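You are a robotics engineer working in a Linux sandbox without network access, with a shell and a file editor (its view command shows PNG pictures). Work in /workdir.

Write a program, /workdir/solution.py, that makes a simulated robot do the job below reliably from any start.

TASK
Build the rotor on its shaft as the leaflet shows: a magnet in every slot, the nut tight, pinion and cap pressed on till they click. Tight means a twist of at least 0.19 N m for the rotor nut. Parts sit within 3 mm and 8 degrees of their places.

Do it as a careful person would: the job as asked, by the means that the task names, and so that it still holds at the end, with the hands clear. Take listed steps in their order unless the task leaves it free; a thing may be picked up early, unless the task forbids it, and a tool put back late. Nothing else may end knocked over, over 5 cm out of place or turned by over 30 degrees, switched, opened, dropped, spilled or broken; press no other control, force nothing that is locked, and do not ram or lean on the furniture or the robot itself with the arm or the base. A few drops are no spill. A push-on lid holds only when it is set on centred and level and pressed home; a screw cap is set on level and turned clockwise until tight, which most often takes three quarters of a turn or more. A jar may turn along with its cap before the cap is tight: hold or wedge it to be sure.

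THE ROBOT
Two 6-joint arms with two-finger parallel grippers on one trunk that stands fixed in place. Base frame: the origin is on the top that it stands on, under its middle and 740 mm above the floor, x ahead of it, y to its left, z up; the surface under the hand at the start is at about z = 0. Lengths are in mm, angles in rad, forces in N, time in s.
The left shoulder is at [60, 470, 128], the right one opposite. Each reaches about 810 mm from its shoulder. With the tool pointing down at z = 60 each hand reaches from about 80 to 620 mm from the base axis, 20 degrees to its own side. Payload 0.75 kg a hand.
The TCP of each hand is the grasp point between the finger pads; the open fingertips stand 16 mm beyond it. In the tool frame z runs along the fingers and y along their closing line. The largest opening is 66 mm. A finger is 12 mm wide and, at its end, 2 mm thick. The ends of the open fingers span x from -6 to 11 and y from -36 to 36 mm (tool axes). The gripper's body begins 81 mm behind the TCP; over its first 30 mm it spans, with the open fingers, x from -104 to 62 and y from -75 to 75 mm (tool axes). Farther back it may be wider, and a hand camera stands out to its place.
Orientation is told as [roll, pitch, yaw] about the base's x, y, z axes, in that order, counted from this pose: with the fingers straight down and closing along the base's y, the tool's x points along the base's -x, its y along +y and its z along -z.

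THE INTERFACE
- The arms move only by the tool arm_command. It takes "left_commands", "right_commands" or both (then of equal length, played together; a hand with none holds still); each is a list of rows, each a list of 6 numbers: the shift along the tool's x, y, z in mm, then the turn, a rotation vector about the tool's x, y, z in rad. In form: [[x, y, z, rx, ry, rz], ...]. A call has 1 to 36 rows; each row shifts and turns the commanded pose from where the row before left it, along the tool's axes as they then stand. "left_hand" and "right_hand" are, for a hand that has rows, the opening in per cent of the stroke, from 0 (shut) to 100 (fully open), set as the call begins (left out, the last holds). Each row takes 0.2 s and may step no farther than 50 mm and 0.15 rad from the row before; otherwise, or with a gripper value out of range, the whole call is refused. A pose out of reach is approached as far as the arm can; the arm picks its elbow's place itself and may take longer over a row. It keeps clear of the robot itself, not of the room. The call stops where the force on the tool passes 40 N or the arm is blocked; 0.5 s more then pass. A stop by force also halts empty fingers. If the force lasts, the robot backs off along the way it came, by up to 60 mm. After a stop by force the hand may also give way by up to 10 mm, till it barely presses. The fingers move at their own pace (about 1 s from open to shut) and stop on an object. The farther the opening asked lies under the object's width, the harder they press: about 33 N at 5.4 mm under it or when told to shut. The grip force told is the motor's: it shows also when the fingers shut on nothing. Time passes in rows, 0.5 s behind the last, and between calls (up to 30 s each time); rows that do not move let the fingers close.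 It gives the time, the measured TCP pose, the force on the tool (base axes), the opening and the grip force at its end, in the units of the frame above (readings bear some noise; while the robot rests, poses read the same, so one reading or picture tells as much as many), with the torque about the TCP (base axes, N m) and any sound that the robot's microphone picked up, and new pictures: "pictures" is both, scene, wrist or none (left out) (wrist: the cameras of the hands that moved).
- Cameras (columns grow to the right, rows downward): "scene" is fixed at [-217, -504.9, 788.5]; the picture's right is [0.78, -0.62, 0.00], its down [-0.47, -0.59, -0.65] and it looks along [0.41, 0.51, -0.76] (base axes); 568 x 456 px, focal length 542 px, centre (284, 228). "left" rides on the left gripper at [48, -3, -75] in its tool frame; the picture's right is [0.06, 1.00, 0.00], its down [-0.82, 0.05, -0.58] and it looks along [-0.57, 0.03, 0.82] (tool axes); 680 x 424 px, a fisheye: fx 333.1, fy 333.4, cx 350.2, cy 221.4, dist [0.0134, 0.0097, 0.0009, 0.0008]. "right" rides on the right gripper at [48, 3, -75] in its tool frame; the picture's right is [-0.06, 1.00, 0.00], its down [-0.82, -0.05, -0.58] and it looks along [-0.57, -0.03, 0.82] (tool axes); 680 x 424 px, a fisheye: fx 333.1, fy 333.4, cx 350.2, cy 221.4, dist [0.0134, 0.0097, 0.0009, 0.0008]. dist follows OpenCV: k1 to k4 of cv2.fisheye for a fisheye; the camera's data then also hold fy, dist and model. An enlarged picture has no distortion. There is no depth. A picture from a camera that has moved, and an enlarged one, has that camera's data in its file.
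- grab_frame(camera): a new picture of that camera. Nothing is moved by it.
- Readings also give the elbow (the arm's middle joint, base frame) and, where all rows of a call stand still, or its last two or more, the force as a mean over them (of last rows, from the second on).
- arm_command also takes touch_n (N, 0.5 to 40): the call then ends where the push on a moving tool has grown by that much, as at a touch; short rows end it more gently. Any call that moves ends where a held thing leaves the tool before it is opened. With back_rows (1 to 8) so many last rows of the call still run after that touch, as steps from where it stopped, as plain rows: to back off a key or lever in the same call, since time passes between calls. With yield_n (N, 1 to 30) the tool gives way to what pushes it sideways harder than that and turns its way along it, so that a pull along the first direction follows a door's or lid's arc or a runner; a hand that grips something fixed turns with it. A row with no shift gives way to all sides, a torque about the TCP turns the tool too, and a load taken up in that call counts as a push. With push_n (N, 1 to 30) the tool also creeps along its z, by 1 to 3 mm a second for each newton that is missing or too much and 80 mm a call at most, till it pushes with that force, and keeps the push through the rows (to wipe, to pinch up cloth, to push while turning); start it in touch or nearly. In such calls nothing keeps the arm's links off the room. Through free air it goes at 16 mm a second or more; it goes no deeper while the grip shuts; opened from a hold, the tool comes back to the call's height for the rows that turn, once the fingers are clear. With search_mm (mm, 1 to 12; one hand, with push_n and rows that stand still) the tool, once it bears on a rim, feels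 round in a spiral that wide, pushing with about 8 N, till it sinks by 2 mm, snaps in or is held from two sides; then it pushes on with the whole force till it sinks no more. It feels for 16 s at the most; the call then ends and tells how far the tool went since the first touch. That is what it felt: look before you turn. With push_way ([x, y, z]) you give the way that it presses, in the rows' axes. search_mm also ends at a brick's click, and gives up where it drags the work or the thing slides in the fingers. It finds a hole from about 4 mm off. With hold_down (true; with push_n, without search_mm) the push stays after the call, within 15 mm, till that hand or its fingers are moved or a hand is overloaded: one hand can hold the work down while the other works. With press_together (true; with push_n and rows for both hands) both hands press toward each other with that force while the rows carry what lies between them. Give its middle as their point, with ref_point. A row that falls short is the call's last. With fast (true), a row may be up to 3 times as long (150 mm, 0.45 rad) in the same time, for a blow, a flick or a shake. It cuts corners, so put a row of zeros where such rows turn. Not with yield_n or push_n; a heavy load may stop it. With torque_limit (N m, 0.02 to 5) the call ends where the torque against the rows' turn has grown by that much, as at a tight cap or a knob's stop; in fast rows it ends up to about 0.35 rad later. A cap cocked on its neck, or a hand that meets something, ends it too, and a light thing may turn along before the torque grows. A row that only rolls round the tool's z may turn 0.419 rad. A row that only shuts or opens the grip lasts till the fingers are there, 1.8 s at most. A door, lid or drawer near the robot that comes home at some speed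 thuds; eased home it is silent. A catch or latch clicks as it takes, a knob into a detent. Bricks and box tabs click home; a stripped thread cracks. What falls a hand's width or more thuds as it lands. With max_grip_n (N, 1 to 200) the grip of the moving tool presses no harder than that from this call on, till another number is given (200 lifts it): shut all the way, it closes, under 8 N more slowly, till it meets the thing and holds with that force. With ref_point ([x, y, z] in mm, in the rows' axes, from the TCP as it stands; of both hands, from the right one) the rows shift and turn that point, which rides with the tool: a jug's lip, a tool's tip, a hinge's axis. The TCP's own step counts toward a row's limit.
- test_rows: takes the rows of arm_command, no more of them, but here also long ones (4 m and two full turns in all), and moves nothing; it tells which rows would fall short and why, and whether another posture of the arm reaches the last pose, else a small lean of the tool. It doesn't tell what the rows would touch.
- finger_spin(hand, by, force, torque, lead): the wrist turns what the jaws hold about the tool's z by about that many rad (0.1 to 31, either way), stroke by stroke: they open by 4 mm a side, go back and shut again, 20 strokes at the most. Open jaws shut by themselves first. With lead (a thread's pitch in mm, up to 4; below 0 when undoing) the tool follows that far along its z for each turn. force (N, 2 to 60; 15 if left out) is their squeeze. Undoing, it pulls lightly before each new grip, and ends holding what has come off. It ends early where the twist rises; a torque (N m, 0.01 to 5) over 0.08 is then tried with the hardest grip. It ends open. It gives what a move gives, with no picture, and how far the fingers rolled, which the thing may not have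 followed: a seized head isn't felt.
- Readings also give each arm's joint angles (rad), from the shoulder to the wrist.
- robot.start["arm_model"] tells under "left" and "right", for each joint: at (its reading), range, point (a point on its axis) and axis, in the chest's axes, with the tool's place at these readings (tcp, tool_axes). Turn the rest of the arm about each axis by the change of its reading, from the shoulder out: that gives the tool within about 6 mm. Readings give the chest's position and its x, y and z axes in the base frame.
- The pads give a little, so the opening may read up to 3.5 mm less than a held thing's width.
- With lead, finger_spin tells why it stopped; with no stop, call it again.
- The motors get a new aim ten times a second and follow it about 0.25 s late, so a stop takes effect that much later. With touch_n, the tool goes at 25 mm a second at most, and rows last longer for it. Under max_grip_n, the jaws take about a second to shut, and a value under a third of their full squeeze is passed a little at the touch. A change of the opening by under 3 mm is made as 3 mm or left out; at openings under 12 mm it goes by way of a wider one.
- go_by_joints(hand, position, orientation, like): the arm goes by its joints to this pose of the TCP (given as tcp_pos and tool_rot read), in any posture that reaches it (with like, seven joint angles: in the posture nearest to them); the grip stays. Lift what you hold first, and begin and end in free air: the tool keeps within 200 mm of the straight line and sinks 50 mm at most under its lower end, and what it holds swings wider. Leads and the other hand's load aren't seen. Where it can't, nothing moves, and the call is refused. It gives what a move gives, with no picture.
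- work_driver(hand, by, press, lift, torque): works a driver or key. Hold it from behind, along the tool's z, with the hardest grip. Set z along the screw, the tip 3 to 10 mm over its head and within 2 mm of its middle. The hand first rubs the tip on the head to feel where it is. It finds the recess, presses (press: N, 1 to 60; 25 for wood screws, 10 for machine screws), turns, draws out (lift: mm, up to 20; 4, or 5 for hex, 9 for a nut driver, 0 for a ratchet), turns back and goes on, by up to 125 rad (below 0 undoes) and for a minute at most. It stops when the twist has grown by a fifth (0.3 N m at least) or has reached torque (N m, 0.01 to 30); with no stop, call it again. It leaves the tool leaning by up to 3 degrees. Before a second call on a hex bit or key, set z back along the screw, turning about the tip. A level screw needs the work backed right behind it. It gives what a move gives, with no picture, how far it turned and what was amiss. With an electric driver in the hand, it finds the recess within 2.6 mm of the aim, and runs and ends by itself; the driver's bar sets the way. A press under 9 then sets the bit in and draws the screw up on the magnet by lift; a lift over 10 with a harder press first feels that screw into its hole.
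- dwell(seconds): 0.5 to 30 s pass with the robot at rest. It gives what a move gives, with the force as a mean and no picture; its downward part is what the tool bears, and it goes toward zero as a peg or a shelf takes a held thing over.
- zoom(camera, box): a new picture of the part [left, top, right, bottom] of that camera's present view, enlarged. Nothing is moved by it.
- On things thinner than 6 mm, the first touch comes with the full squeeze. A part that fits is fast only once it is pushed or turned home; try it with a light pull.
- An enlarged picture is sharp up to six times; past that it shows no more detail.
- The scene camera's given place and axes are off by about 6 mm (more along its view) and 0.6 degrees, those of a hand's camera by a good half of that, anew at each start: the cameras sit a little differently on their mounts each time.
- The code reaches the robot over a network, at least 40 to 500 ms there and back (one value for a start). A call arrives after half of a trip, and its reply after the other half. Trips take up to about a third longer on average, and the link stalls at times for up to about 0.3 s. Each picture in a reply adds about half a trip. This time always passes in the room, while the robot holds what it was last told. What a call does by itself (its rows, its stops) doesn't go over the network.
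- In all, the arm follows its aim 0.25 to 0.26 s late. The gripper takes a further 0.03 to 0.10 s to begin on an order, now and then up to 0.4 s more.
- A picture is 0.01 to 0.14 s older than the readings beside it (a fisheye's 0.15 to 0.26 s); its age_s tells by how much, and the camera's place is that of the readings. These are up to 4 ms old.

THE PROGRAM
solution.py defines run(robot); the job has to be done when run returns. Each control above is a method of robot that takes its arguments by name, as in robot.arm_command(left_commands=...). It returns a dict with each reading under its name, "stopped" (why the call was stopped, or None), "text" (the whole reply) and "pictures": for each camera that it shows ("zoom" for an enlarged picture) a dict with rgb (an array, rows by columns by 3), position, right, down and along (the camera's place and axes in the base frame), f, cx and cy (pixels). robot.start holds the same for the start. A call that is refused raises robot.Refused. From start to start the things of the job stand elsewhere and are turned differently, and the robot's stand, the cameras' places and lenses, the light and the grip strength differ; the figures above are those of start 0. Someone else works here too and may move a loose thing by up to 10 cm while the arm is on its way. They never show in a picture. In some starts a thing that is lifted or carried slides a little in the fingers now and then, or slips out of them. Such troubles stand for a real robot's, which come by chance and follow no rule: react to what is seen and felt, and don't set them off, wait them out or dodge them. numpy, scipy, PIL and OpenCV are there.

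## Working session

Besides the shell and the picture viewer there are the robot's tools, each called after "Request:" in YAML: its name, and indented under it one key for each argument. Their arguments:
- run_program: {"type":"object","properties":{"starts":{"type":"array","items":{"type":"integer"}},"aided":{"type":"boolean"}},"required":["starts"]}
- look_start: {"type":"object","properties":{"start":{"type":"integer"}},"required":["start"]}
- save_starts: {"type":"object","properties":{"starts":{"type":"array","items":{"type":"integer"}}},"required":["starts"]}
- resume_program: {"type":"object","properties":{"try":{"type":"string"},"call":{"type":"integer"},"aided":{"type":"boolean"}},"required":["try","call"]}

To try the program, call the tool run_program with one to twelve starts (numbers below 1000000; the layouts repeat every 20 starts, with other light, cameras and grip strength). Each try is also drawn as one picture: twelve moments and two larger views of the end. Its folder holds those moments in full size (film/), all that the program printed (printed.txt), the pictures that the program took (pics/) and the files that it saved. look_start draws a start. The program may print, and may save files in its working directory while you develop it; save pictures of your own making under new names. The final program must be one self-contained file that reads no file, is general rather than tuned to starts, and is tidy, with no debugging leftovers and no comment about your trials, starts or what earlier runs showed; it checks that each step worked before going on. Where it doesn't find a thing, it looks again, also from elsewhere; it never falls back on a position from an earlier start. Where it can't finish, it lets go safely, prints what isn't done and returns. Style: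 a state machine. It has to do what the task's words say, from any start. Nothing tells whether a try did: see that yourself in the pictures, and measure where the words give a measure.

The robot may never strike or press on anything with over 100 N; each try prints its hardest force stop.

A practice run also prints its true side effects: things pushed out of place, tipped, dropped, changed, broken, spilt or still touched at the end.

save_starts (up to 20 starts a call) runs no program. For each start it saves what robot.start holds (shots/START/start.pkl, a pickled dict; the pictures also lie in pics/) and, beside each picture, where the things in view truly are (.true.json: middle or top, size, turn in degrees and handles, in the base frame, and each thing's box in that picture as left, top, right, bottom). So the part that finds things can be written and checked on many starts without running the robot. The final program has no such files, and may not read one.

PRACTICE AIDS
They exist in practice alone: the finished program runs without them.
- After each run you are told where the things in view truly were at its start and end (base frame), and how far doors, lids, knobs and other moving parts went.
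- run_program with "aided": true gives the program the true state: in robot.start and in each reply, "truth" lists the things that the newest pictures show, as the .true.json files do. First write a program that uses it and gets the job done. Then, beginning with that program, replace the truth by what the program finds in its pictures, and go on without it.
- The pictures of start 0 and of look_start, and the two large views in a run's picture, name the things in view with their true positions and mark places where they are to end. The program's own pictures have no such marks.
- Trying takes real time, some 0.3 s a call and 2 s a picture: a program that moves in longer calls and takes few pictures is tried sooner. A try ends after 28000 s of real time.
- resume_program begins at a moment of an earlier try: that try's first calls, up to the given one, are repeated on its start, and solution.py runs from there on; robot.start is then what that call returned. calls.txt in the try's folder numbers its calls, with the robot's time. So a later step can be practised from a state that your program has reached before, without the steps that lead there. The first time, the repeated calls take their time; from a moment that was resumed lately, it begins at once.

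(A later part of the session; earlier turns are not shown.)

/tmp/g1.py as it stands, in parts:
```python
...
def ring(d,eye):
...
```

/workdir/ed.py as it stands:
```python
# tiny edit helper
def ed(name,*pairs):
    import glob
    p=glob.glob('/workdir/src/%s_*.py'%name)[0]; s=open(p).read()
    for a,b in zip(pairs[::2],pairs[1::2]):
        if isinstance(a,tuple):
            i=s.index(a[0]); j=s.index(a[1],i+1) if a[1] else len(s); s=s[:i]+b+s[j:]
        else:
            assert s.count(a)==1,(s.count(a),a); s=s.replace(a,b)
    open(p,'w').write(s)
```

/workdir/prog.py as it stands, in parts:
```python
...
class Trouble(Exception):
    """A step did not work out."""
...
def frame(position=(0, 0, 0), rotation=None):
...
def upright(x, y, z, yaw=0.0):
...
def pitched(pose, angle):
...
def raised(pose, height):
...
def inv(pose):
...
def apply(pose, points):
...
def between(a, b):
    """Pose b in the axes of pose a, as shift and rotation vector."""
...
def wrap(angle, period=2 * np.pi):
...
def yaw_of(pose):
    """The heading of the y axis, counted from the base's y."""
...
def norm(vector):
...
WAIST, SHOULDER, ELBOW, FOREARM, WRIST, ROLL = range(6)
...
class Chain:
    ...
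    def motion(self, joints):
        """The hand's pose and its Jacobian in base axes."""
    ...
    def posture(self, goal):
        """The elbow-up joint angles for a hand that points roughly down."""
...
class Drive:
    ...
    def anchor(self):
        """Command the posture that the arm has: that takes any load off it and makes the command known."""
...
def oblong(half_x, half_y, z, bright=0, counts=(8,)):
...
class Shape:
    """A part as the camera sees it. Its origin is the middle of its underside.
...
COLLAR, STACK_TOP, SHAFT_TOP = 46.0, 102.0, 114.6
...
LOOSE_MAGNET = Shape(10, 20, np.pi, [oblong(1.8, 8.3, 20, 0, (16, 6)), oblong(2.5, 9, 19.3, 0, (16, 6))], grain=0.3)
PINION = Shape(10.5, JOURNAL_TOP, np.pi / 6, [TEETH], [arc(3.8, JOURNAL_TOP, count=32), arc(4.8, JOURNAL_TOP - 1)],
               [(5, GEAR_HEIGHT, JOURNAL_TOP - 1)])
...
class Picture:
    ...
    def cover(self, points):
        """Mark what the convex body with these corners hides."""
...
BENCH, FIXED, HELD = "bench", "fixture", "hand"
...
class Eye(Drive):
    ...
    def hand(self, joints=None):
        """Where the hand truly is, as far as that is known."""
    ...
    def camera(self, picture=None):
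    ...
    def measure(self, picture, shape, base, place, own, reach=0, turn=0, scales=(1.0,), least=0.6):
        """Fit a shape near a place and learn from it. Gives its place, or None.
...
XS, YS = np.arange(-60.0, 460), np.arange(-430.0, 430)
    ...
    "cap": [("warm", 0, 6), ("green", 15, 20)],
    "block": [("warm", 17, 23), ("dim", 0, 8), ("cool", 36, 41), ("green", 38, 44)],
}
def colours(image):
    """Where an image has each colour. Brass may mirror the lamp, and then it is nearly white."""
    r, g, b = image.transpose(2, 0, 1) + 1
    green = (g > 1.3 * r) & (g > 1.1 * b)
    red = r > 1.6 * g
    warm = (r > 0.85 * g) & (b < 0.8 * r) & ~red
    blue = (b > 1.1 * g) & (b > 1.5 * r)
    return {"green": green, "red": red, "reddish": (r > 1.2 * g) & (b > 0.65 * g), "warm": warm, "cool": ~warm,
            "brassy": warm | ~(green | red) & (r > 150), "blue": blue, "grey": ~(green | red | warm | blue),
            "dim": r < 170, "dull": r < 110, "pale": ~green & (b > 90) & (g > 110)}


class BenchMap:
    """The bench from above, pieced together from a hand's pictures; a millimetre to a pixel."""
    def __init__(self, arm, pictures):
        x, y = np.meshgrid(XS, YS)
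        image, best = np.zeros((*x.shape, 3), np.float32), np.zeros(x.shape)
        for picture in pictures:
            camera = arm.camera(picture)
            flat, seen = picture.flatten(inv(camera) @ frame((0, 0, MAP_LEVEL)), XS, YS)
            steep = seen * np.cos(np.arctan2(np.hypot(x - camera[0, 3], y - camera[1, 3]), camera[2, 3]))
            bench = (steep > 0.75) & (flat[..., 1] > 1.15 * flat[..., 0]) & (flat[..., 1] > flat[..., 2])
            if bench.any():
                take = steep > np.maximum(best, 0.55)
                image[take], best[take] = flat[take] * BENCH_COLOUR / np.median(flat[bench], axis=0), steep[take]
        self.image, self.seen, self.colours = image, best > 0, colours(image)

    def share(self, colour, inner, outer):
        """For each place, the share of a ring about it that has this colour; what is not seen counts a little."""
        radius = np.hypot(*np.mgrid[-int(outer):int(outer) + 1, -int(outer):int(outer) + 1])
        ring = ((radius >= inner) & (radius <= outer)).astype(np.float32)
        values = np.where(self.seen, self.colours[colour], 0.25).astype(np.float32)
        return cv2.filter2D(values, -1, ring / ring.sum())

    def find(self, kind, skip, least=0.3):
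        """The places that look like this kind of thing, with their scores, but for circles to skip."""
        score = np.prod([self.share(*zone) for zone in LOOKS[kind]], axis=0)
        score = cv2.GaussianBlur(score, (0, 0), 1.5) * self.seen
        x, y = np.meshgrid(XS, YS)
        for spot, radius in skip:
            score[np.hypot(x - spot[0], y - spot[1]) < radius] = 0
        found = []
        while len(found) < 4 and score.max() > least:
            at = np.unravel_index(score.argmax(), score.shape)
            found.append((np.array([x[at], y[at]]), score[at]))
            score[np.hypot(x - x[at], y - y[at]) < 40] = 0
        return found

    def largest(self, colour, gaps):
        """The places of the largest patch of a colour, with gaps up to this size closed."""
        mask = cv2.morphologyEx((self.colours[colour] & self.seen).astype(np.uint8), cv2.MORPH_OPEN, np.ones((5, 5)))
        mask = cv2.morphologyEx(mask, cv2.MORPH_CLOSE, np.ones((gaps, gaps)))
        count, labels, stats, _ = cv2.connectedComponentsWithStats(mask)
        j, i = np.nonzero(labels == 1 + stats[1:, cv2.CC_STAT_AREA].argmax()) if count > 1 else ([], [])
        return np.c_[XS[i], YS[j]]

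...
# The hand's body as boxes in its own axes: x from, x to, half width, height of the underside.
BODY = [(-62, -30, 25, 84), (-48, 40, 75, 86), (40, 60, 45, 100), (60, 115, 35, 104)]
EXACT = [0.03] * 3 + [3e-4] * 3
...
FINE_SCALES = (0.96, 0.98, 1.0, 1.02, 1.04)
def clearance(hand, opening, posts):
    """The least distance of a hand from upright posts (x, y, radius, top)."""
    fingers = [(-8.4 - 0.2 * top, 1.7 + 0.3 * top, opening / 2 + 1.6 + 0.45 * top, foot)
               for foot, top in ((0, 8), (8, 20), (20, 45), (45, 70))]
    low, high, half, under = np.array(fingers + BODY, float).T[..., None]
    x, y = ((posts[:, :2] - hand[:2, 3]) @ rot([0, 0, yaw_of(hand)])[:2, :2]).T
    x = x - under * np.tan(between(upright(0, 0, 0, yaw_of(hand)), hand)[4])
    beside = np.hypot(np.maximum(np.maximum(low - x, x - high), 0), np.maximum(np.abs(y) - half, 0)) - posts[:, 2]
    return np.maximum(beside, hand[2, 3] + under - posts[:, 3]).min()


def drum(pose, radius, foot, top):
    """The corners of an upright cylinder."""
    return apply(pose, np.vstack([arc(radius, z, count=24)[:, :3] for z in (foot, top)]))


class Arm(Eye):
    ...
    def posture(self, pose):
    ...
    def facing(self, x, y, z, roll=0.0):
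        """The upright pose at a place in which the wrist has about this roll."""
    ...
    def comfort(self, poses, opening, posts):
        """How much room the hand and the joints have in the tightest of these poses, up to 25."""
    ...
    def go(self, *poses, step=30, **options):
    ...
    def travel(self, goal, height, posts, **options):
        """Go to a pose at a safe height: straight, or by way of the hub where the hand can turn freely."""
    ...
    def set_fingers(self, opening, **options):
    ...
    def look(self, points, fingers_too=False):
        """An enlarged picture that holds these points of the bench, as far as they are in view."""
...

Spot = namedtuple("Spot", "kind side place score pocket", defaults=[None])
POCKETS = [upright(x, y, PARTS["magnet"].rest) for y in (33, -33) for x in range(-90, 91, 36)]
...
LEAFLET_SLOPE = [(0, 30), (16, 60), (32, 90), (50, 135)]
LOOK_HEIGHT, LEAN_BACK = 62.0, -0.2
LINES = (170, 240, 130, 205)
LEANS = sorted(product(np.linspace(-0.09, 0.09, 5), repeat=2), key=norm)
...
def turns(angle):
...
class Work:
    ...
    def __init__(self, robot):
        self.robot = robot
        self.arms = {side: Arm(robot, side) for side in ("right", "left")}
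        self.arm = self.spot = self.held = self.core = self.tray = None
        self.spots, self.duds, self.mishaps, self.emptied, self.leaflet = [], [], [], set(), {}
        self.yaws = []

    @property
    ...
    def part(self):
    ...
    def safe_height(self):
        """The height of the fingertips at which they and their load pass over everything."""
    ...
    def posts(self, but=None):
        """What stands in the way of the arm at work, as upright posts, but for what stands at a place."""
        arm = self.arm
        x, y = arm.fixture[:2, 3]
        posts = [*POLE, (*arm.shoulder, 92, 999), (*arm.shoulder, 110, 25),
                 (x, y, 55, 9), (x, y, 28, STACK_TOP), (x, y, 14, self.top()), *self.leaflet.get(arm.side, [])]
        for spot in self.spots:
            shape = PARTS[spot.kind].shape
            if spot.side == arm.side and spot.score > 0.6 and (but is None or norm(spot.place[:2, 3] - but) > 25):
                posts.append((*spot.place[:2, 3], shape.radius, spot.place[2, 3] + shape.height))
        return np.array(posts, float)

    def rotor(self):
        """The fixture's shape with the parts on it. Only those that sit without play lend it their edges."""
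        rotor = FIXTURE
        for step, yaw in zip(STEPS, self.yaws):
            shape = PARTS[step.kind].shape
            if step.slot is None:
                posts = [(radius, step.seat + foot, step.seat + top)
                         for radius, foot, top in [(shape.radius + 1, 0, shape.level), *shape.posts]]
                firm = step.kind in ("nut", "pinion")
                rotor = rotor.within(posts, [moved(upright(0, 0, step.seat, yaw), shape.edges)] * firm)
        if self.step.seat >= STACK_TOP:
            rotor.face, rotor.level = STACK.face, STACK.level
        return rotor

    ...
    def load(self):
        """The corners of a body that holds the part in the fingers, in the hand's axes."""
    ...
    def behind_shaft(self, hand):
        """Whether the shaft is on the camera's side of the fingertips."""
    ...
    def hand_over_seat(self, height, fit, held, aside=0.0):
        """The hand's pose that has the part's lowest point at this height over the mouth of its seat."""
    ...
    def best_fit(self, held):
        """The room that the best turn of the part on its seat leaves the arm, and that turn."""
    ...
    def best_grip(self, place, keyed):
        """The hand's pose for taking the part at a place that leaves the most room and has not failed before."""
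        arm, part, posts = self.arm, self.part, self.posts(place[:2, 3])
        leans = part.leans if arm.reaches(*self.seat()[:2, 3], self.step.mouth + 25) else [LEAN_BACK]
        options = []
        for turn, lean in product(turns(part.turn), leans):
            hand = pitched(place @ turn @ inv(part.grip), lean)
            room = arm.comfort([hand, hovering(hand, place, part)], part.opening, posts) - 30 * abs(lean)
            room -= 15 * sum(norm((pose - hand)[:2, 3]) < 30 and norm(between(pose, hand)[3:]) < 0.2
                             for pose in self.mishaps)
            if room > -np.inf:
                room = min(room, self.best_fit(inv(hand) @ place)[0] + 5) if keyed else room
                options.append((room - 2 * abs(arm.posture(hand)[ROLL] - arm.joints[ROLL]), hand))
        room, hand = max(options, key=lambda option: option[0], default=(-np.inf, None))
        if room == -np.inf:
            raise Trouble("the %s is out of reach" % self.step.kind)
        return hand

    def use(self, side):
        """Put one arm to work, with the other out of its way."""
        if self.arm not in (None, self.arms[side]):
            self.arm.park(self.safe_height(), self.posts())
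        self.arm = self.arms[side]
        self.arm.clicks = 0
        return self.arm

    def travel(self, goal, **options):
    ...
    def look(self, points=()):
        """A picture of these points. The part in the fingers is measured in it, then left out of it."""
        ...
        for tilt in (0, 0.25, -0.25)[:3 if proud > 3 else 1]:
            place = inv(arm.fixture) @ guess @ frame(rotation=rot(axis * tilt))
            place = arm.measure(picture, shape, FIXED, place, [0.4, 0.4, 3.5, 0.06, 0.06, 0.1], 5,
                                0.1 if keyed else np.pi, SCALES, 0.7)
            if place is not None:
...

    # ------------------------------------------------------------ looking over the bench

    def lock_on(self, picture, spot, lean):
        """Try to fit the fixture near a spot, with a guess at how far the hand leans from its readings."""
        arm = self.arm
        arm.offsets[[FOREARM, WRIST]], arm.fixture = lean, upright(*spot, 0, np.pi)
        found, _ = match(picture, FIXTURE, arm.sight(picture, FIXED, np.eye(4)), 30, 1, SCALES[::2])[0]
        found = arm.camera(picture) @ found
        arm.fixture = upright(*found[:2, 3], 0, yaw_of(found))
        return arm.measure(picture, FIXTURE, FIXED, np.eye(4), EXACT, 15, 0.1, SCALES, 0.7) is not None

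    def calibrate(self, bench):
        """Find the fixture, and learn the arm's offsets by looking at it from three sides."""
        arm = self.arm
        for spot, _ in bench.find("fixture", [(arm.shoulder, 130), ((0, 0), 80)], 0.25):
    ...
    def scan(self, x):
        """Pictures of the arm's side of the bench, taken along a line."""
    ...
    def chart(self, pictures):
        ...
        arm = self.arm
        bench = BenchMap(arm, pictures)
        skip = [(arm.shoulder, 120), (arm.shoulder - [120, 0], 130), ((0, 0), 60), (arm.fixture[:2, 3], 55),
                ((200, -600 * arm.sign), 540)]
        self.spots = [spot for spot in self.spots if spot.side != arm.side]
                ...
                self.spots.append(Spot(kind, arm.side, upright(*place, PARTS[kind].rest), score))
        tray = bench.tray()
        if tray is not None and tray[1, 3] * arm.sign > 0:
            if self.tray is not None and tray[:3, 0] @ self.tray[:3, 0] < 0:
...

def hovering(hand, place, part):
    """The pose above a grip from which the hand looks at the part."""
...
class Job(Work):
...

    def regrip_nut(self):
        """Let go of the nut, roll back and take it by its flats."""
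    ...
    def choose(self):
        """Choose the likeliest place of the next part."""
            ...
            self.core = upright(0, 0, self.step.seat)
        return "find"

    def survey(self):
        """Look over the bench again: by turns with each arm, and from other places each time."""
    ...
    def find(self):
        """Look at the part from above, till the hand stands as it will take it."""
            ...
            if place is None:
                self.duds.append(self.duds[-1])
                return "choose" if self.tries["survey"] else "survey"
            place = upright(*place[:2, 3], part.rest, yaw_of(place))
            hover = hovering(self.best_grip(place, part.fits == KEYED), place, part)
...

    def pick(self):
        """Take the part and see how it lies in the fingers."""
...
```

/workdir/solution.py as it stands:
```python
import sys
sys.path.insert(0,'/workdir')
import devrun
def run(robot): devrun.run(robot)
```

View /tmp/a.png

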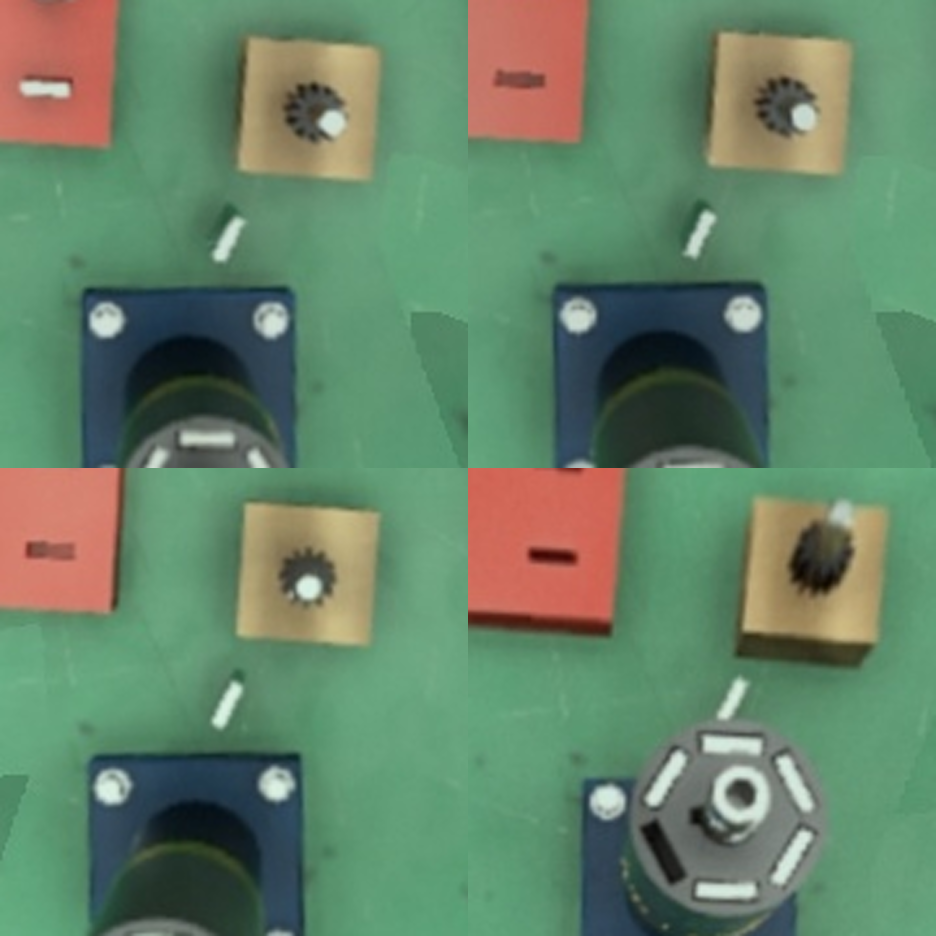

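```bash
cd /workdir && python3 sl.py 031 033 034 035 036 038 039 | grep -v "^[0-9]*_start[0-9]* $"; python3 - <<'E'
import glob,pickle,numpy as np
np.set_printoptions(suppress=True,precision=0,linewidth=200)
for f in sorted(glob.glob('runs/03[1-9]*/log.pkl')):
    L=[l for l in pickle.load(open(f,'rb')) if l[1]!='follow']
    for i,(n,name,k,r) in enumerate(L):
        if 'held thing left' in r.get('text',''):
            side='left' if 'left_commands' in k else 'right'
            prev=[l for l in L[:i] if side+'_tcp_pos' in l[3]][-1][3]
            print(f[5:-8],n,side,len(k[side+'_commands']),r['stopped'][:20],np.array(prev[side+'_tcp_pos']),np.array(r[side+'_tcp_pos']),r[side+'_width'],r[side+'_gripper_force'],prev[side+'_gripper_force'])
E
```

```text
031_start31 cor1/ca[-0.0,-4.1,2] mag2/lo[3.2,-2.8,-79] mag4/lo[2.4,-4.2,-50] mag5/lo[-1.5,-0.2,79] mag6/lo[4.0,-3.2,-108] mag7/lo[3.0,-2.2,-84] mag10/lo[-0.2,2.4,-90] mag12/lo[-7.3,0.6,193] mag13/lo[-6.6,6.2,-40] MISS bea18/pi
031_start32 DROP rin0/ca mag3/lo[-7.5,0.8,194] mag14/lo[-0.7,-0.6,47] bea18/ca[0.8,7.7,56] DROP bea18/lo
031_start33 rin0/ca[0.2,-3.3,-20] DROP rin0/re mag2/lo[-7.5,-1.5,202] mag3/lo[2.7,-1.9,-79] mag4/lo[2.1,-1.8,-56] mag5/lo[2.3,-1.8,-63] mag6/lo[1.5,-1.1,-43] mag9/lo[0.8,-1.4,-3] mag10/lo[-2.8,-5.1,41] mag13/pi[-3.0,2.2,109] mag13/ca[3.2,-1.7,-111]
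034_start34 mag11/en[-2.6,2.5,60] mag11/en[3.4,-2.3,-104] mag13/en[-1.7,1.4,44] mag13/en[-3.2,2.8,84]
034_start35 cor8/ca[-0.1,-4.4,2] MISS nut16/pi nut16/ca[-0.2,-1.5,14]
034_start36 mag3/en[-4.0,3.3,98] mag3/en[3.8,-2.8,-103]
034_start37 cor1/ca[-0.1,-3.1,4] DROP mag5/in mag9/en[-2.4,1.2,99] mag9/en[1.4,-0.4,-59]
034_start39 mag5/pi[0.9,-1.3,1] mag12/pi[1.0,-1.2,1]
036_start50 mag10/en[-0.2,-2.3,2] bea18/ca[-0.4,-1.2,1]
036_start53 mag2/pi[0.0,1.2,-1]
036_start56 MISS rin15/pi
038_start61 mag3/pi[0.1,-2.3,7] mag13/ca[0.1,-1.9,0] DROP rin15/ca
038_start62 mag5/ca[-0.0,-2.2,0] nut16/ca[0.3,-4.1,4] cap19/ca[-0.8,-2.0,-3]
038_start63 mag13/ca[0.0,-2.6,0]
038_start64 rin0/ca[0.0,-2.1,-1] MISS cor1/pi mag9/ca[-0.1,-1.4,3] mag12/ca[0.0,-1.9,0]
038_start66 DROP nut16/pi MISS cap19/pi
038_start73 MISS nut16/sc MISS nut16/sc
039_start71 mag6/pi[-0.1,-1.2,0]
039_start72 mag6/ca[-0.0,-1.6,0] mag10/ca[-0.1,-2.0,0] mag13/ca[0.2,-2.9,0] mag13/en[-1.2,-0.3,60] mag14/ca[-0.0,-3.0,0] rin15/ca[0.3,0.2,-73]
039_start74 MISS rin0/pi mag10/ca[0.0,-2.7,0] mag11/ca[0.0,-1.6,0]
039_start76 mag3/ca[-0.1,-2.0,0] mag5/pi[-0.2,-1.4,3] DROP mag5/ca mag11/ca[-0.0,-2.3,0]
039_start78 mag11/ca[-0.0,-1.6,0]
039_start80 MISS cor1/pi mag9/pi[0.3,1.5,3]
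039_start93 mag2/ca[0.3,-1.4,0] mag3/ca[-0.0,-1.2,-1] MISS rin15/pi
031_start32 94 left 7 stopped in row 5 (le [200.  39. 147.] [168.  22. 146.] 0.0 22.9 32.0
031_start33 146 left 20 stopped in row 12 (l [198. -62.  68.] [199. -62. 128.] 14.8 29.3 28.7
034_start37 162 right 7 stopped in row 4 (ri [215.  47.  92.] [214.  46. 104.] 5.6 0.0 2.6
038_start61 371 left 35 stopped in row 23 (l [ 44. 316.  42.] [163.  91. 150.] 0.0 25.7 32.9
038_start66 391 left 9 stopped in row 7 (le [288. 190.  18.] [288. 190.  43.] 0.0 21.0 27.1
039_start76 146 right 30 stopped in row 19 (r [ 204. -146.  164.] [212.   3. 164.] 0.0 25.5 33.2
```

```bash
cd /workdir
cat > x1.py <<'E'
import pickle
rng=np.random.default_rng(1)
for i,(t,tilt) in enumerate([(0,0),(0,0),(0,0),(0.2,0),(0.35,0.3),(0.5,0),(0.65,0.3),(0.8,0),(0.9,0),(1,0),(0.55,0.4)]):
    s=job.choose(); s=job.find(); s=job.pick(); job.duds.clear()
    arm=job.arm
    goal=job.hand_over_seat(22,job.best_fit(job.held)[1],job.held); now=arm.hand()
    if t==0:
        if i: arm.go(raised(now,50*i))
    elif t==1: job.travel(goal@frame((2,1,0)))
    else:
        p=now[:3,3]+t*(goal-now)[:3,3]
        job.travel(pitched(upright(*p[:2],job.safe_height(),yaw_of(now)+t*wrap(yaw_of(goal)-yaw_of(now))),tilt))
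    log('drop',i,t,(arm.hand()@job.held)[:3,3])
    arm.set_fingers(28); job.held=None
pics=job.scan(170); tr=[l[3].get('truth') for l in R.L if l[3].get('truth')][-4:]
pics2=job.scan(240)
BenchMap(arm,pics); 
mags={}
for T in tr:
    for m in T:
        if 'rotor magnet' in str(m.get('name')): mags[tuple(np.round(m['middle']))]=m
for k,m in mags.items(): log(m)
zooms=[]
for k,m in mags.items():
    try:
        job.travel(arm.facing(k[0],k[1],135 if norm(np.array(k[:2])-arm.fixture[:2,3])<130 else 75),opening=66)
        zooms.append((m,arm.look(drum(upright(k[0],k[1],k[2]-10),25,0,20)),{x:np.copy(getattr(arm,x)) for x in('offsets','mount','fixture','doubt')}))
    except Trouble as e: log('x',e)
pickle.dump((pics,pics2,zooms,mags),open('stray.pkl','wb'))
E
python3 build.py "resume=runs/039_start76/ck/*choose_2.pkl" exec=x1.py
```

```text
runs/039_start76/ck/0082_choose_2.pkl
```

Request:
resume_program:
  try: "039_start76"
  call: 82
  aided: true

```text
start 76: the program ran to its end; ended at 425 s after 112 calls; force stops 0; side effects: none; picture: runs/040_start76/film.png
truly, at the start (base frame, mm): brass end ring middle [85.0, 108.0, 4.0], turned 163.0 degrees; brass end ring middle [48.0, 324.0, 4.0], turned -175.0 degrees; slotted rotor core middle [212.0, 179.0, 10.0], turned 176.0 degrees; slotted rotor core middle [179.0, 289.0, 10.0], turned -178.0 degrees; rotor magnet middle [80.0, -89.0, 16.0], turned -86.0 degrees; rotor magnet middle [83.0, -125.0, 16.0], turned -86.0 degrees; rotor magnet middle [85.0, -161.0, 16.0], turned -86.0 degrees; rotor magnet middle [88.0, -197.0, 16.0], turned -86.0 degrees; rotor magnet middle [90.0, -232.0, 16.0], turned -86.0 degrees; rotor magnet middle [92.0, -268.0, 16.0], turned -86.0 degrees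; rotor magnet middle [146.0, -84.0, 16.0], turned -86.0 degrees; rotor magnet middle [149.0, -120.0, 16.0], turned -86.0 degrees; rotor magnet middle [151.0, -156.0, 16.0], turned -86.0 degrees; rotor magnet middle [153.0, -192.0, 16.0], turned -86.0 degrees; rotor magnet middle [156.0, -228.0, 16.0], turned -86.0 degrees; rotor magnet middle [158.0, -264.0, 16.0], turned -86.0 degrees
truly, at the end (base frame, mm): brass end ring middle [201.0, 41.0, 50.0], turned -180.0 degrees; brass end ring middle [48.0, 324.0, 4.0], turned -175.0 degrees; slotted rotor core middle [200.0, 40.0, 64.0], turned 180.0 degrees; slotted rotor core middle [179.0, 289.0, 10.0], turned -178.0 degrees; rotor magnet middle [107.0, -26.0, 10.0], turned -97.0 degrees; rotor magnet middle [132.0, -23.0, 3.0], turned -139.0 degrees; rotor magnet middle [112.0, -121.0, 22.0], turned -97.0 degrees; rotor magnet middle [-30.0, -216.0, 10.0], turned -79.0 degrees; rotor magnet middle [89.0, -223.0, 15.0], turned 10.0 degrees; rotor magnet middle [93.0, -268.0, 16.0], turned -86.0 degrees; rotor magnet middle [146.0, -84.0, 16.0], turned -86.0 degrees; rotor magnet middle [189.0, -15.0, 3.0], turned -54.0 degrees; rotor magnet middle [224.0, -43.0, 3.0], turned 9.0 degrees; rotor magnet middle [184.0, 11.0, 17.0], turned -125.0 degrees; rotor magnet middle [176.0, -23.0, 10.0], turned -135.0 degrees; rotor magnet middle [264.0, -88.0, 23.0], turned -32.0 degrees
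crash KeyError('middle')
```

```bash
cd /workdir && grep " drop" runs/040*/out.txt; python3 - <<'E'
import pickle,cv2,glob,numpy as np
L=pickle.load(open('runs/040_start76/log.pkl','rb'))
T=[l[3]['truth'] for l in L if l[3].get('truth')][-1]
print(type(T),str(T)[:600]); print(L[-1][0])
f=sorted(glob.glob('runs/040_start76/m/map*'))[-1]
im=cv2.imread(f)[100:560,0:400]; cv2.imwrite('/tmp/a.png',cv2.resize(im,None,fx=2.2,fy=2.2,interpolation=cv2.INTER_CUBIC))
E
```

```text
  90  206.1 drop 0 0 [  88.74 -267.42   30.11]
  98  222.1 drop 1 0 [  85.88 -230.95   79.65]
 107  238.5 drop 2 0 [  85.52 -195.13  130.93]
 115  253.2 drop 3 0.2 [ 101.11 -122.34  131.45]
 123  269.4 drop 4 0.35 [111.94 -74.09 134.57]
 131  291.2 drop 5 0.5 [128.82 -31.19 132.27]
 139  310.4 drop 6 0.65 [167.67 -75.19 134.25]
 148  331.3 drop 7 0.8 [172.89 -23.1  132.33]
 159  355.1 drop 8 0.9 [175.2    6.61 132.56]
 169  378.1 drop 9 1 [177.98  31.82  95.63]
 177  396.9 drop 10 0.55 [159.95 -40.59 137.95]
<class 'list'> [{'name': 'brass end ring', 'centre': [201.0, 41.0, 50.0], 'size': [56.0, 56.0, 8.0], 'yaw': -180.0, 'tilt': 0, 'foot_top_z': [46.0, 54.0]}, {'name': 'brass end ring', 'centre': [48.0, 324.0, 4.0], 'size': [56.0, 56.0, 8.0], 'yaw': -175.0, 'tilt': 0, 'foot_top_z': [0.0, 8.0]}, {'name': 'slotted rotor core', 'centre': [200.0, 40.0, 64.0], 'size': [56.0, 56.0, 20.0], 'yaw': 180.0, 'tilt': 0, 'foot_top_z': [54.0, 74.0]}, {'name': 'slotted rotor core', 'centre': [179.0, 289.0, 10.0], 'size': [56.0, 56.0, 20.0], 'yaw': -178.0, 'tilt': 0, 'foot_top_z': [0.0, 20.0]}, {'name': 'rotor magnet', 'centre'
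194
```

View /tmp/a.png

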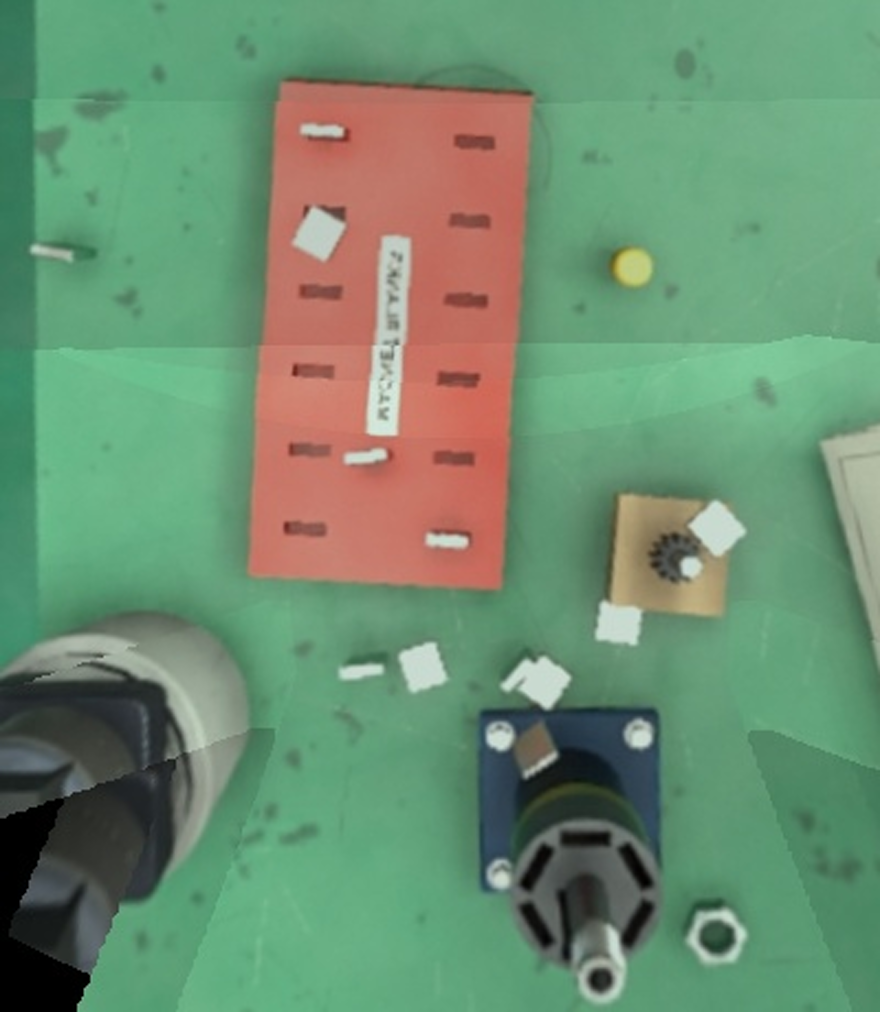

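```bash
cd /workdir && python3 - <<'E'
import glob,pickle,numpy as np,devrun
from prog import *
np.set_printoptions(suppress=True,precision=2,linewidth=200)
rows=[]
for d in sorted(glob.glob('runs/03[89]_*')):
    job=devrun.Up(open(sorted(glob.glob(d+'/ck/*'))[-1],'rb')).load()[1]
    for n,name,k,r in pickle.load(open(d+'/log.pkl','rb')):
        if name=='follow' and k['free'] and k['weight']==0 and len(k['path'])>3:
            arm=job.arms[k['side']]; e=(k['end']-k['path'][-1]+k['sag'])
            if np.abs(e).max()>0.06: continue
            P,J=arm.chain.motion(k['end']+arm.offsets)
            # height change per rad of: tips, hand z axis, hand x axis
            rows.append([*e,*J[2],*np.cross(J[3:].T,P[:3,2])[:,2],*np.cross(J[3:].T,P[:3,0])[:,2],k['side']=='left'])
R=np.array(rows); print(R.shape)
for j in (3,4):
    for side in (0,1):
        S=R[R[:,-1]==side]; A=np.c_[S[:,12+j],S[:,18+j],np.ones(len(S))]; c=np.linalg.lstsq(A,S[:,j]*1e3,rcond=None)[0]
        print(j,side,c,'rms',(S[:,j]*1e3).std().round(2),(S[:,j]*1e3-A@c).std().round(2),'range',S[:,12+j].min().round(2),S[:,12+j].max().round(2))
print(arm.chain.limits)
E
```

```text
(2740, 25)
3 0 [ 5.97 -0.61 -0.46] rms 2.46 2.44 range -0.28 0.26
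3 1 [ 6.61 -0.81 -0.25] rms 2.35 2.29 range -0.2 0.18
4 0 [ 7.52 -0.84 -0.04] rms 4.79 4.74 range -0.3 0.3
4 1 [-0.93  0.14  0.85] rms 4.29 4.29 range -0.28 0.26
[[-3.05  3.05]
 [-1.82  1.22]
 [ 0.03  3.11]
 [-3.05  3.05]
 [-1.83  2.2 ]
 [-3.05  3.05]]
```

```bash
cd /workdir && cp -r src /tmp/src_039 && python3 - <<'E'
from ed import ed
ed('c','''PINION = Shape(''','''FLAT_MAGNET = Shape(13, 5, np.pi, [oblong(9.3, 8.3, 5, 0, (12,)), oblong(10, 9, 4.3, 0, (12,))], grain=0.3)
PINION = Shape(''')
ed('f','''    "block": [''','''    "magnet": [("white", 0, 2), ("shaded", 14, 18)],
    "clearing": [("green", 0, 110)],
    "block": [''',
'''    return {"green"''','''    white = ~green & (np.minimum(r, b) > 150)
    return {"green"''',
'''"pale": ~green & (b > 90) & (g > 110)}''','''"pale": ~green & (b > 90) & (g > 110), "white": white, "shaded": ~white}''',
'return cv2.filter2D(values, -1, ring / ring.sum())','return cv2.filter2D(values, -1, ring / ring.sum(), borderType=cv2.BORDER_CONSTANT)',
'''    def largest(self''','''    def places(self, colour, pitch):
        """The places on a grid that have a colour."""
        j, i = np.nonzero(self.share(colour, 0, 2)[::pitch, ::pitch] > 0.9)
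        return np.c_[XS[i * pitch], YS[j * pitch]]

    def largest(self''')
ed('g','(60, 115, 35, 104)]','(60, 115, 35, 104), (-45, 45, 45, 190)]',
('    x = x - under * np.tan(','\n\ndef drum'),'''    pitch = between(upright(0, 0, 0, yaw_of(hand)), hand)[4]
    x = x / np.cos(pitch) - under * np.tan(pitch)
    beside = np.hypot(np.maximum(np.maximum(low - x, x - high), 0), np.maximum(np.abs(y) - half, 0)) - posts[:, 2]
    under = under * np.cos(pitch) - np.clip(x + np.sign(pitch) * posts[:, 2], low, high) * np.sin(pitch)
    return np.maximum(beside, hand[2, 3] + under - posts[:, 3]).min()
''')
E
python3 build.py && python3 - <<'E'
import glob,pickle,numpy as np,devrun,cv2,json,os
from prog import *
np.set_printoptions(suppress=True,precision=2,linewidth=200)
# brightness of magnets vs others in maps; clearing
ims=[]
for d in sorted(glob.glob('runs/03[89]_*')):
    job=devrun.Up(open(sorted(glob.glob(d+'/ck/*choose_0*'))[0],'rb')).load()[1]
    f=sorted(glob.glob(d+'/m/map*'))[1]; b=BenchMap.__new__(BenchMap); b.image=cv2.imread(f)[...,::-1].astype(np.float32); b.seen=b.image.sum(2)>15; b.colours=colours(b.image)
    v=[]
    for s in job.spots:
        if s.kind=='magnet':
            x,y=(s.place[:2,3]+[60,430]).astype(int); p=b.image[y-12:y+12,x-12:x+12].reshape(-1,3); p=p[np.argsort(p[:,2])[-25:]]; v.append(p.mean(0))
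    v=np.array(v); out=[]
    for side,k in (('right',1),('left',3)):
        arm=job.arms[side]; f=sorted(glob.glob(d+'/m/map*'))[k]; b.image=cv2.imread(f)[...,::-1].astype(np.float32); b.seen=b.image.sum(2)>15; b.colours=colours(b.image)
        c,s=b.find('clearing',[(arm.shoulder,280),((200,-600*arm.sign),540)])[0]; out.append((c,round(float(s),2),round(norm(c-arm.shoulder))))
    print(d[-2:],v.min(0).round(),np.median(v,0).round(),*out)
E
```

```text
60 [205. 202. 183.] [244. 237. 214.] (array([ 350., -321.]), 0.99, 326) (array([336., 285.]), 1.0, 332)
61 [218. 227. 210.] [223. 240. 226.] (array([ 299., -324.]), 0.93, 280) (array([294., 172.]), 0.98, 379)
62 [195. 183. 168.] [215. 226. 216.] (array([ 342., -315.]), 1.0, 322) (array([ 48., 152.]), 0.93, 318)
63 [156. 152. 138.] [225. 202. 193.] (array([ 311., -321.]), 0.99, 292) (array([342., 285.]), 0.98, 337)
64 [193. 190. 177.] [255. 250. 242.] (array([ 294., -315.]), 1.0, 280) (array([298., 322.]), 0.94, 280)
65 [195. 136. 125.] [207. 210. 195.] (array([ 325., -315.]), 1.0, 307) (array([279., 187.]), 0.96, 358)
66 [180. 135. 127.] [234. 237. 235.] (array([ 294., -315.]), 1.0, 281) (array([323., 319.]), 1.0, 303)
67 [226. 220. 208.] [232. 239. 229.] (array([253.,  62.]), 0.96, 566) (array([343., 310.]), 1.0, 325)
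68 [237. 241. 222.] [251. 252. 236.] (array([ 344., -315.]), 1.0, 324) (array([277., 182.]), 0.95, 361)
69 [183. 163. 154.] [185. 192. 181.] (array([ 294., -315.]), 1.0, 281) (array([351., 302.]), 0.95, 336)
70 [186. 132. 120.] [218. 226. 208.] (array([ 340., -304.]), 1.0, 325) (array([278., 269.]), 0.93, 297)
73 [209. 215. 202.] [230. 238. 221.] (array([ 298., -322.]), 0.92, 280) (array([346., 317.]), 1.0, 325)
71 [209. 214. 199.] [223. 227. 214.] (array([ 341., -312.]), 1.0, 322) (array([ 51., 162.]), 0.93, 308)
72 [198. 185. 173.] [212. 213. 201.] (array([ 294., -315.]), 1.0, 281) (array([354., 281.]), 0.95, 350)
74 [214. 225. 220.] [222. 227. 223.] (array([ 217., -168.]), 0.89, 340) (array([350., 320.]), 0.99, 327)
75 [189. 195. 188.] [216. 217. 210.] (array([ 345., -316.]), 1.0, 324) (array([297., 321.]), 0.98, 280)
76 [187. 194. 183.] [201. 210. 199.] (array([ 294., -315.]), 1.0, 280) (array([326., 320.]), 0.98, 305)
77 [163. 154. 138.] [198. 206. 190.] (array([ 327., -315.]), 1.0, 309) (array([240., 178.]), 0.97, 343)
78 [214. 218. 205.] [220. 229. 218.] (array([ 346., -318.]), 0.99, 324) (array([303., 318.]), 1.0, 287)
79 [190. 192. 178.] [195. 196. 185.] (array([ 298., -322.]), 0.97, 280) (array([347., 318.]), 0.98, 325)
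80 [213. 173. 158.] [244. 245. 229.] (array([ 349., -323.]), 0.99, 324) (array([337., 285.]), 1.0, 333)
81 [223. 207. 190.] [229. 226. 207.] (array([ 299., -324.]), 0.93, 280) (array([295., 172.]), 0.98, 380)
82 [184. 134. 125.] [192. 196. 184.] (array([ 341., -315.]), 1.0, 321) (array([ 48., 149.]), 0.93, 321)
93 [245. 248. 232.] [253. 250. 234.] (array([ 299., -324.]), 0.92, 280) (array([346., 317.]), 1.0, 324)
```

```bash
cd /workdir && python3 - <<'E'
from ed import ed
ed('f','''    "clearing": [("green", 0, 110)],
''','',', borderType=cv2.BORDER_CONSTANT)\n\n    def find',')\n\n    def find','np.minimum(r, b) > 150','np.minimum(r, b) > 140')
ed('h','''Spot = namedtuple("Spot", "kind side place score pocket", defaults=[None])''','''Spot = namedtuple("Spot", "kind side place score pocket state", defaults=[None, "find"])''',
'''LOOK_HEIGHT, LEAN_BACK = 62.0, -0.2
''','''LOW_THINGS = {"blue": 6.4, "red": 12.0, "warm": 20.0}  # the heights of the fixture's plate, the tray and the block
LOOK_HEIGHT, LEAN_BACK, STEEP = 62.0, -0.2, -0.85
''',
'''        self.spots, self.duds, self.mishaps, self.emptied, self.leaflet = [], [], [], set(), {}
        self.yaws = []
''','''        self.spots, self.duds, self.mishaps, self.yaws = [], [], [], []
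        self.emptied, self.leaflet, self.low_things = set(), {}, {}
''',
'''                 (x, y, 55, 9), (x, y, 28''','''                 (x, y, 28''',
'''    def rotor(self):''','''    def all_posts(self, above):
        """The posts and the low things of the bench, as far as they rise above a height."""
        posts = np.vstack([self.posts(), *self.low_things[self.arm.side]])
        return posts[posts[:, 3] > above]

    def rotor(self):''',
'''            room -= 15 * sum(norm((pose - hand)[:2, 3]) < 30 and norm(between(pose, hand)[3:]) < 0.2
                             for pose in self.mishaps)
''','''            room -= 15 * self.failures(hand)
''',
'''    def use(self, side):''','''    def failures(self, hand):
        """How often something has gone wrong with the hand in about this pose."""
        return sum(norm((pose - hand)[:2, 3]) < 30 and norm(between(pose, hand)[3:]) < 0.2 for pose in self.mishaps)

    def best_stray_grip(self, place, shape):
        """The hand's pose for taking a fallen magnet, and the width that it then grips."""
        arm, posts, options = self.arm, self.all_posts(place[2, 3] + 1), []
        widths, height = ((18, 20), 0) if shape is FLAT_MAGNET else ((18, 5), 10)
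        for quarter, lean in product(range(4), (0, 0.25, -0.25, 0.45, -0.45)):
            hand = pinch(place @ upright(0, 0, height, quarter * np.pi / 2), lean)
            room = arm.comfort([hand, raised(hand, 30)], widths[quarter % 2] + 8, posts)
            options.append((room - 8 * abs(lean) - 15 * self.failures(hand), hand, widths[quarter % 2]))
        return max(options, key=lambda option: option[0])[1:]

    def clearing(self):
        """A free place for a magnet, at which the leaning hand has room to stand it up."""
        arm, posts = self.arm, self.all_posts(0)
        places = [upright(*arm.shoulder, 0, -swing * arm.sign) @ upright(reach, 0, 0, np.pi - 0.35)
                  for reach, swing in product((230, 200, 270, 310), np.arange(0.3, 1.5, 0.1))]
        return max(places, key=lambda place: arm.comfort(flip(place), 28, posts))

    def use(self, side):''',
'''    # ------------------------------------------------------------ looking over the bench
''','''    # ------------------------------------------------------------ looking over the bench

    def look_at_stray(self, place, shapes, reach):
        """The place and the shape of a fallen magnet near a place, or None."""
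        arm = self.arm
        picture = arm.look(drum(place, reach + 14, -5, 25))
        for shape in shapes:
            found = arm.measure(picture, shape, BENCH, place, [reach, reach, reach / 2, 0.02, 0.02, 0.2],
                                reach, np.pi, FINE_SCALES, 0.75)
            if found is not None:
                floor = min([0, *LOW_THINGS.values()], key=lambda height: abs(height - found[2, 3]))
                return upright(*found[:2, 3], floor, yaw_of(found)), shape
        return None
''',
'''        bench = BenchMap(arm, pictures)
        skip''','''        for picture in pictures:
            picture.cover(apply(inv(arm.camera(picture)), drum(arm.fixture, 29, COLLAR, STACK_TOP)))
        bench = BenchMap(arm, pictures)
        skip''',
'''        tray = bench.tray()
''','''        bolts = [(apply(arm.fixture @ turn, [32, 32, 0])[:2], 9) for turn in turns(np.pi / 2)]
        for place, score in bench.find("magnet", skip[1:] + bolts, 0.5, 8):
            self.spots.append(Spot("magnet", arm.side, upright(*place, 8), 0.4 * score, state="fetch"))
        self.low_things[arm.side] = [(x, y, 5, top) for colour, top in LOW_THINGS.items()
                                     for x, y in bench.places(colour, 6)]
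        tray = bench.tray()
''',
'''        skip = [(arm.shoulder, 120), (arm.shoulder - [120, 0], 130), ((0, 0), 60), (arm.fixture[:2, 3], 55),
                ((200, -600 * arm.sign), 540)]''','''        skip = [(arm.fixture[:2, 3], 55), (arm.shoulder, 120), (arm.shoulder - [120, 0], 130), ((0, 0), 60),
                ((200, -600 * arm.sign), 540)]''',
'''def hovering(hand''','''def pinch(place, lean):
    """The pose of the hand that leans by this much and has the ends of its fingers about a place."""
    return pitched(raised(place, 5 * abs(np.sin(lean)) + 0.5), lean) @ frame((3.3, 0, 0))


def flip(place):
    """The poses of the hand that takes a flat magnet at a place, and that sets it upright there."""
    take = pinch(place @ frame((-1, 0, 0)), STEEP)
    return take, place @ pitched(upright(0, 0, 10, np.pi), np.pi / 2) @ frame((0, 0, -2.5)) @ inv(place) @ take


def hovering(hand''')
ed('f','def find(self, kind, skip, least=0.3):','def find(self, kind, skip, least=0.3, most=4):','len(found) < 4','len(found) < most')
ed('i','''        return "find"

    def survey''','''        return spot.state

    def survey''',
'''                self.duds.append(self.duds[-1])
                return "choose" if self.tries["survey"] else "survey"
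            place = upright(*place[:2, 3], part.rest, yaw_of(place))''','''                return self.in_vain()
            place = upright(*place[:2, 3], self.spot.place[2, 3], yaw_of(place))''',
'''    def regrip_nut(self):''','''    def in_vain(self):
        """Note that the part was not at the spot. Gives the next state."""
        self.duds.append(self.spot.place[:2, 3])
        return "choose" if self.tries["survey"] else "survey"

    def move_magnet(self, take, put, width):
        """Grip a fallen magnet with the hand in one pose, and let go of it in another."""
        arm = self.arm
        arm.go(raised(take, -1), step=5, free=False)
        arm.set_fingers(0)
        if not -4 < arm.width - width < 1.5:
            raise Trouble("the fingers missed the fallen magnet")
        put = put @ inv(take) @ raised(take, (arm.hand() - take)[2, 3])
        self.travel(raised(put, 15))
        arm.go(raised(put, -1.5), step=4, free=False)
        arm.anchor()
        arm.set_fingers(width + 10)
        arm.go(raised(arm.hand(), 30), step=8)

    def regrip_nut(self):''',
'''    def pick(self):''','''    def fetch(self):
        """Look at a fallen magnet and move it to a clearing, as it lies."""
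        arm, place = self.arm, self.spot.place
        self.duds.append(place[:2, 3])
        views = [arm.facing(*place[:2, 3], self.safe_height(), roll) for roll in (0, 1.5, -1.5, 2.7)]
        self.travel(max(views, key=lambda view: arm.comfort([view], 66, self.posts()) - 5 * self.behind_shaft(view)),
                    opening=66)
        found = self.look_at_stray(place, (FLAT_MAGNET, LOOSE_MAGNET), 18)
        if found is None:
            return self.in_vain()
        place, shape = found
        take, width = self.best_stray_grip(place, shape)
        self.travel(raised(take, 30), opening=width + 8)
        closer = self.look_at_stray(place, [shape], 5)
        if closer is not None:
            take = frame((closer[0] - place)[:3, 3]) @ take
            place = upright(*closer[0][:3, 3], yaw_of(place))
        self.place = self.clearing()
        puts = [self.place @ turn @ inv(place) @ take for turn in turns(np.pi)]
        self.move_magnet(take, max(puts, key=lambda put: arm.comfort([put], 28, self.all_posts(0))), width)
        self.spot = Spot("magnet", arm.side, self.place, 1.0)
        return "stand_up" if shape is FLAT_MAGNET else "find"

    def stand_up(self):
        """Take the flat magnet in the clearing with a leaning hand, and roll that till the magnet stands."""
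        arm = self.arm
        self.travel(arm.facing(*self.place[:2, 3], LOOK_HEIGHT, arm.joints[ROLL]), opening=40)
        found = self.look_at_stray(self.place, [FLAT_MAGNET], 10)
        if found is None:
            return "survey"
        self.place = self.place @ upright(*between(self.place, found[0])[:2], 0,
                                          wrap(yaw_of(found[0]) - yaw_of(self.place), np.pi))
        take, put = flip(self.place)
        self.travel(raised(take, 20), opening=30)
        self.move_magnet(take, put, 18)
        self.spot = self.spot._replace(place=self.place)
        return "find"

    def pick(self):''')
E
python3 build.py && python3 - <<'E'
import glob,pickle,numpy as np,devrun,cv2,json,os,time
from prog import *
np.set_printoptions(suppress=True,precision=2,linewidth=200)
for d in sorted(glob.glob('runs/03[89]_*'))[::2]:
    job=devrun.Up(open(sorted(glob.glob(d+'/ck/*choose_2.*'))[0],'rb')).load()[1]; job.low_things={}
    out=[]
    for side,k in (('right',1),('left',3)):
        f=sorted(glob.glob(d+'/m/map*'))[k]; b=BenchMap.__new__(BenchMap); b.image=cv2.imread(f)[...,::-1].astype(np.float32); b.seen=b.image.sum(2)>15; b.colours=colours(b.image)
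        job.arm=arm=job.arms[side]; job.low_things[side]=[(x, y, 5, top) for colour, top in LOW_THINGS.items() for x, y in b.places(colour, 6)]
        t=time.time(); c=job.clearing(); t=time.time()-t
        out.append('%d %s %.0f %.1fs %s %s'%(len(job.low_things[side]),c[:2,3].round(),arm.comfort(flip(c),28,job.all_posts(0)),t,*(arm.posture(h)[3:] for h in flip(c))))
    print(d[-2:],*out)
print(*flip(np.eye(4)),sep='\n')
E
```

```text
60 924 [ 356. -378.] 13 0.1s [ 0.18  1.79 -2.97] [0.16 1.68 0.18] 970 [356. 378.] 15 0.1s [-0.24  1.73  2.95] [-0.22  1.62 -0.19]
62 1014 [ 356. -378.] 11 0.1s [ 0.19  1.76 -2.98] [0.17 1.65 0.17] 1021 [113. 165.] 5 0.1s [-0.24  1.77  3.02] [-0.22  1.66 -0.13]
64 982 [ 357. -378.] 14 0.1s [ 0.16  1.72 -2.96] [0.14 1.61 0.18] 1018 [228. 258.] 3 0.1s [-0.2   1.64  3.04] [-0.18  1.54 -0.11]
66 999 [ 356. -378.] 13 0.1s [ 0.21  1.76 -2.97] [0.19 1.65 0.18] 998 [272. 381.] 9 0.1s [-0.19  1.62  2.99] [-0.18  1.53 -0.16]
68 1020 [ 316. -295.] 12 0.1s [ 0.13  1.77 -2.97] [0.12 1.66 0.18] 1039 [253. 227.] 11 0.1s [-0.18  1.73  2.98] [-0.16  1.62 -0.17]
70 928 [ 356. -378.] 19 0.1s [ 0.14  1.8  -2.92] [0.13 1.69 0.22] 996 [164. 265.] 7 0.1s [-0.17  1.52  3.01] [-0.16  1.43 -0.14]
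71 912 [ 356. -378.] 13 0.1s [ 0.15  1.76 -2.97] [0.13 1.66 0.18] 848 [132. 210.] 12 0.1s [-0.12  1.66  2.97] [-0.1   1.56 -0.18]
74 993 [ 168. -302.] -5 0.1s [ 0.2   1.5  -3.02] [0.19 1.41 0.13] 1009 [356. 379.] 5 0.1s [-0.19  1.75  3.02] [-0.18  1.64 -0.12]
76 893 [ 356. -378.] 15 0.1s [ 0.17  1.73 -2.95] [0.15 1.62 0.19] 891 [132. 210.] 11 0.1s [-0.14  1.68  2.98] [-0.12  1.58 -0.17]
78 880 [ 356. -378.] 13 0.1s [ 0.2   1.77 -2.97] [0.19 1.66 0.18] 1040 [158. 218.] 10 0.1s [-0.14  1.64  2.98] [-0.13  1.53 -0.17]
80 972 [ 356. -378.] 13 0.1s [ 0.18  1.79 -2.97] [0.16 1.68 0.18] 1066 [356. 378.] 15 0.1s [-0.24  1.73  2.95] [-0.22  1.62 -0.2 ]
82 963 [ 356. -378.] 10 0.1s [ 0.19  1.76 -2.99] [0.17 1.65 0.16] 853 [113. 164.] 6 0.1s [-0.24  1.77  3.01] [-0.22  1.66 -0.13]
[[ 0.66  0.   -0.75  1.18]
 [ 0.    1.    0.    0.  ]
 [ 0.75  0.    0.66  6.74]
 [ 0.    0.    0.    1.  ]]
[[-0.75 -0.   -0.66 -4.24]
 [ 0.   -1.    0.    0.  ]
 [-0.66  0.    0.75  8.82]
 [ 0.    0.    0.    1.  ]]
```

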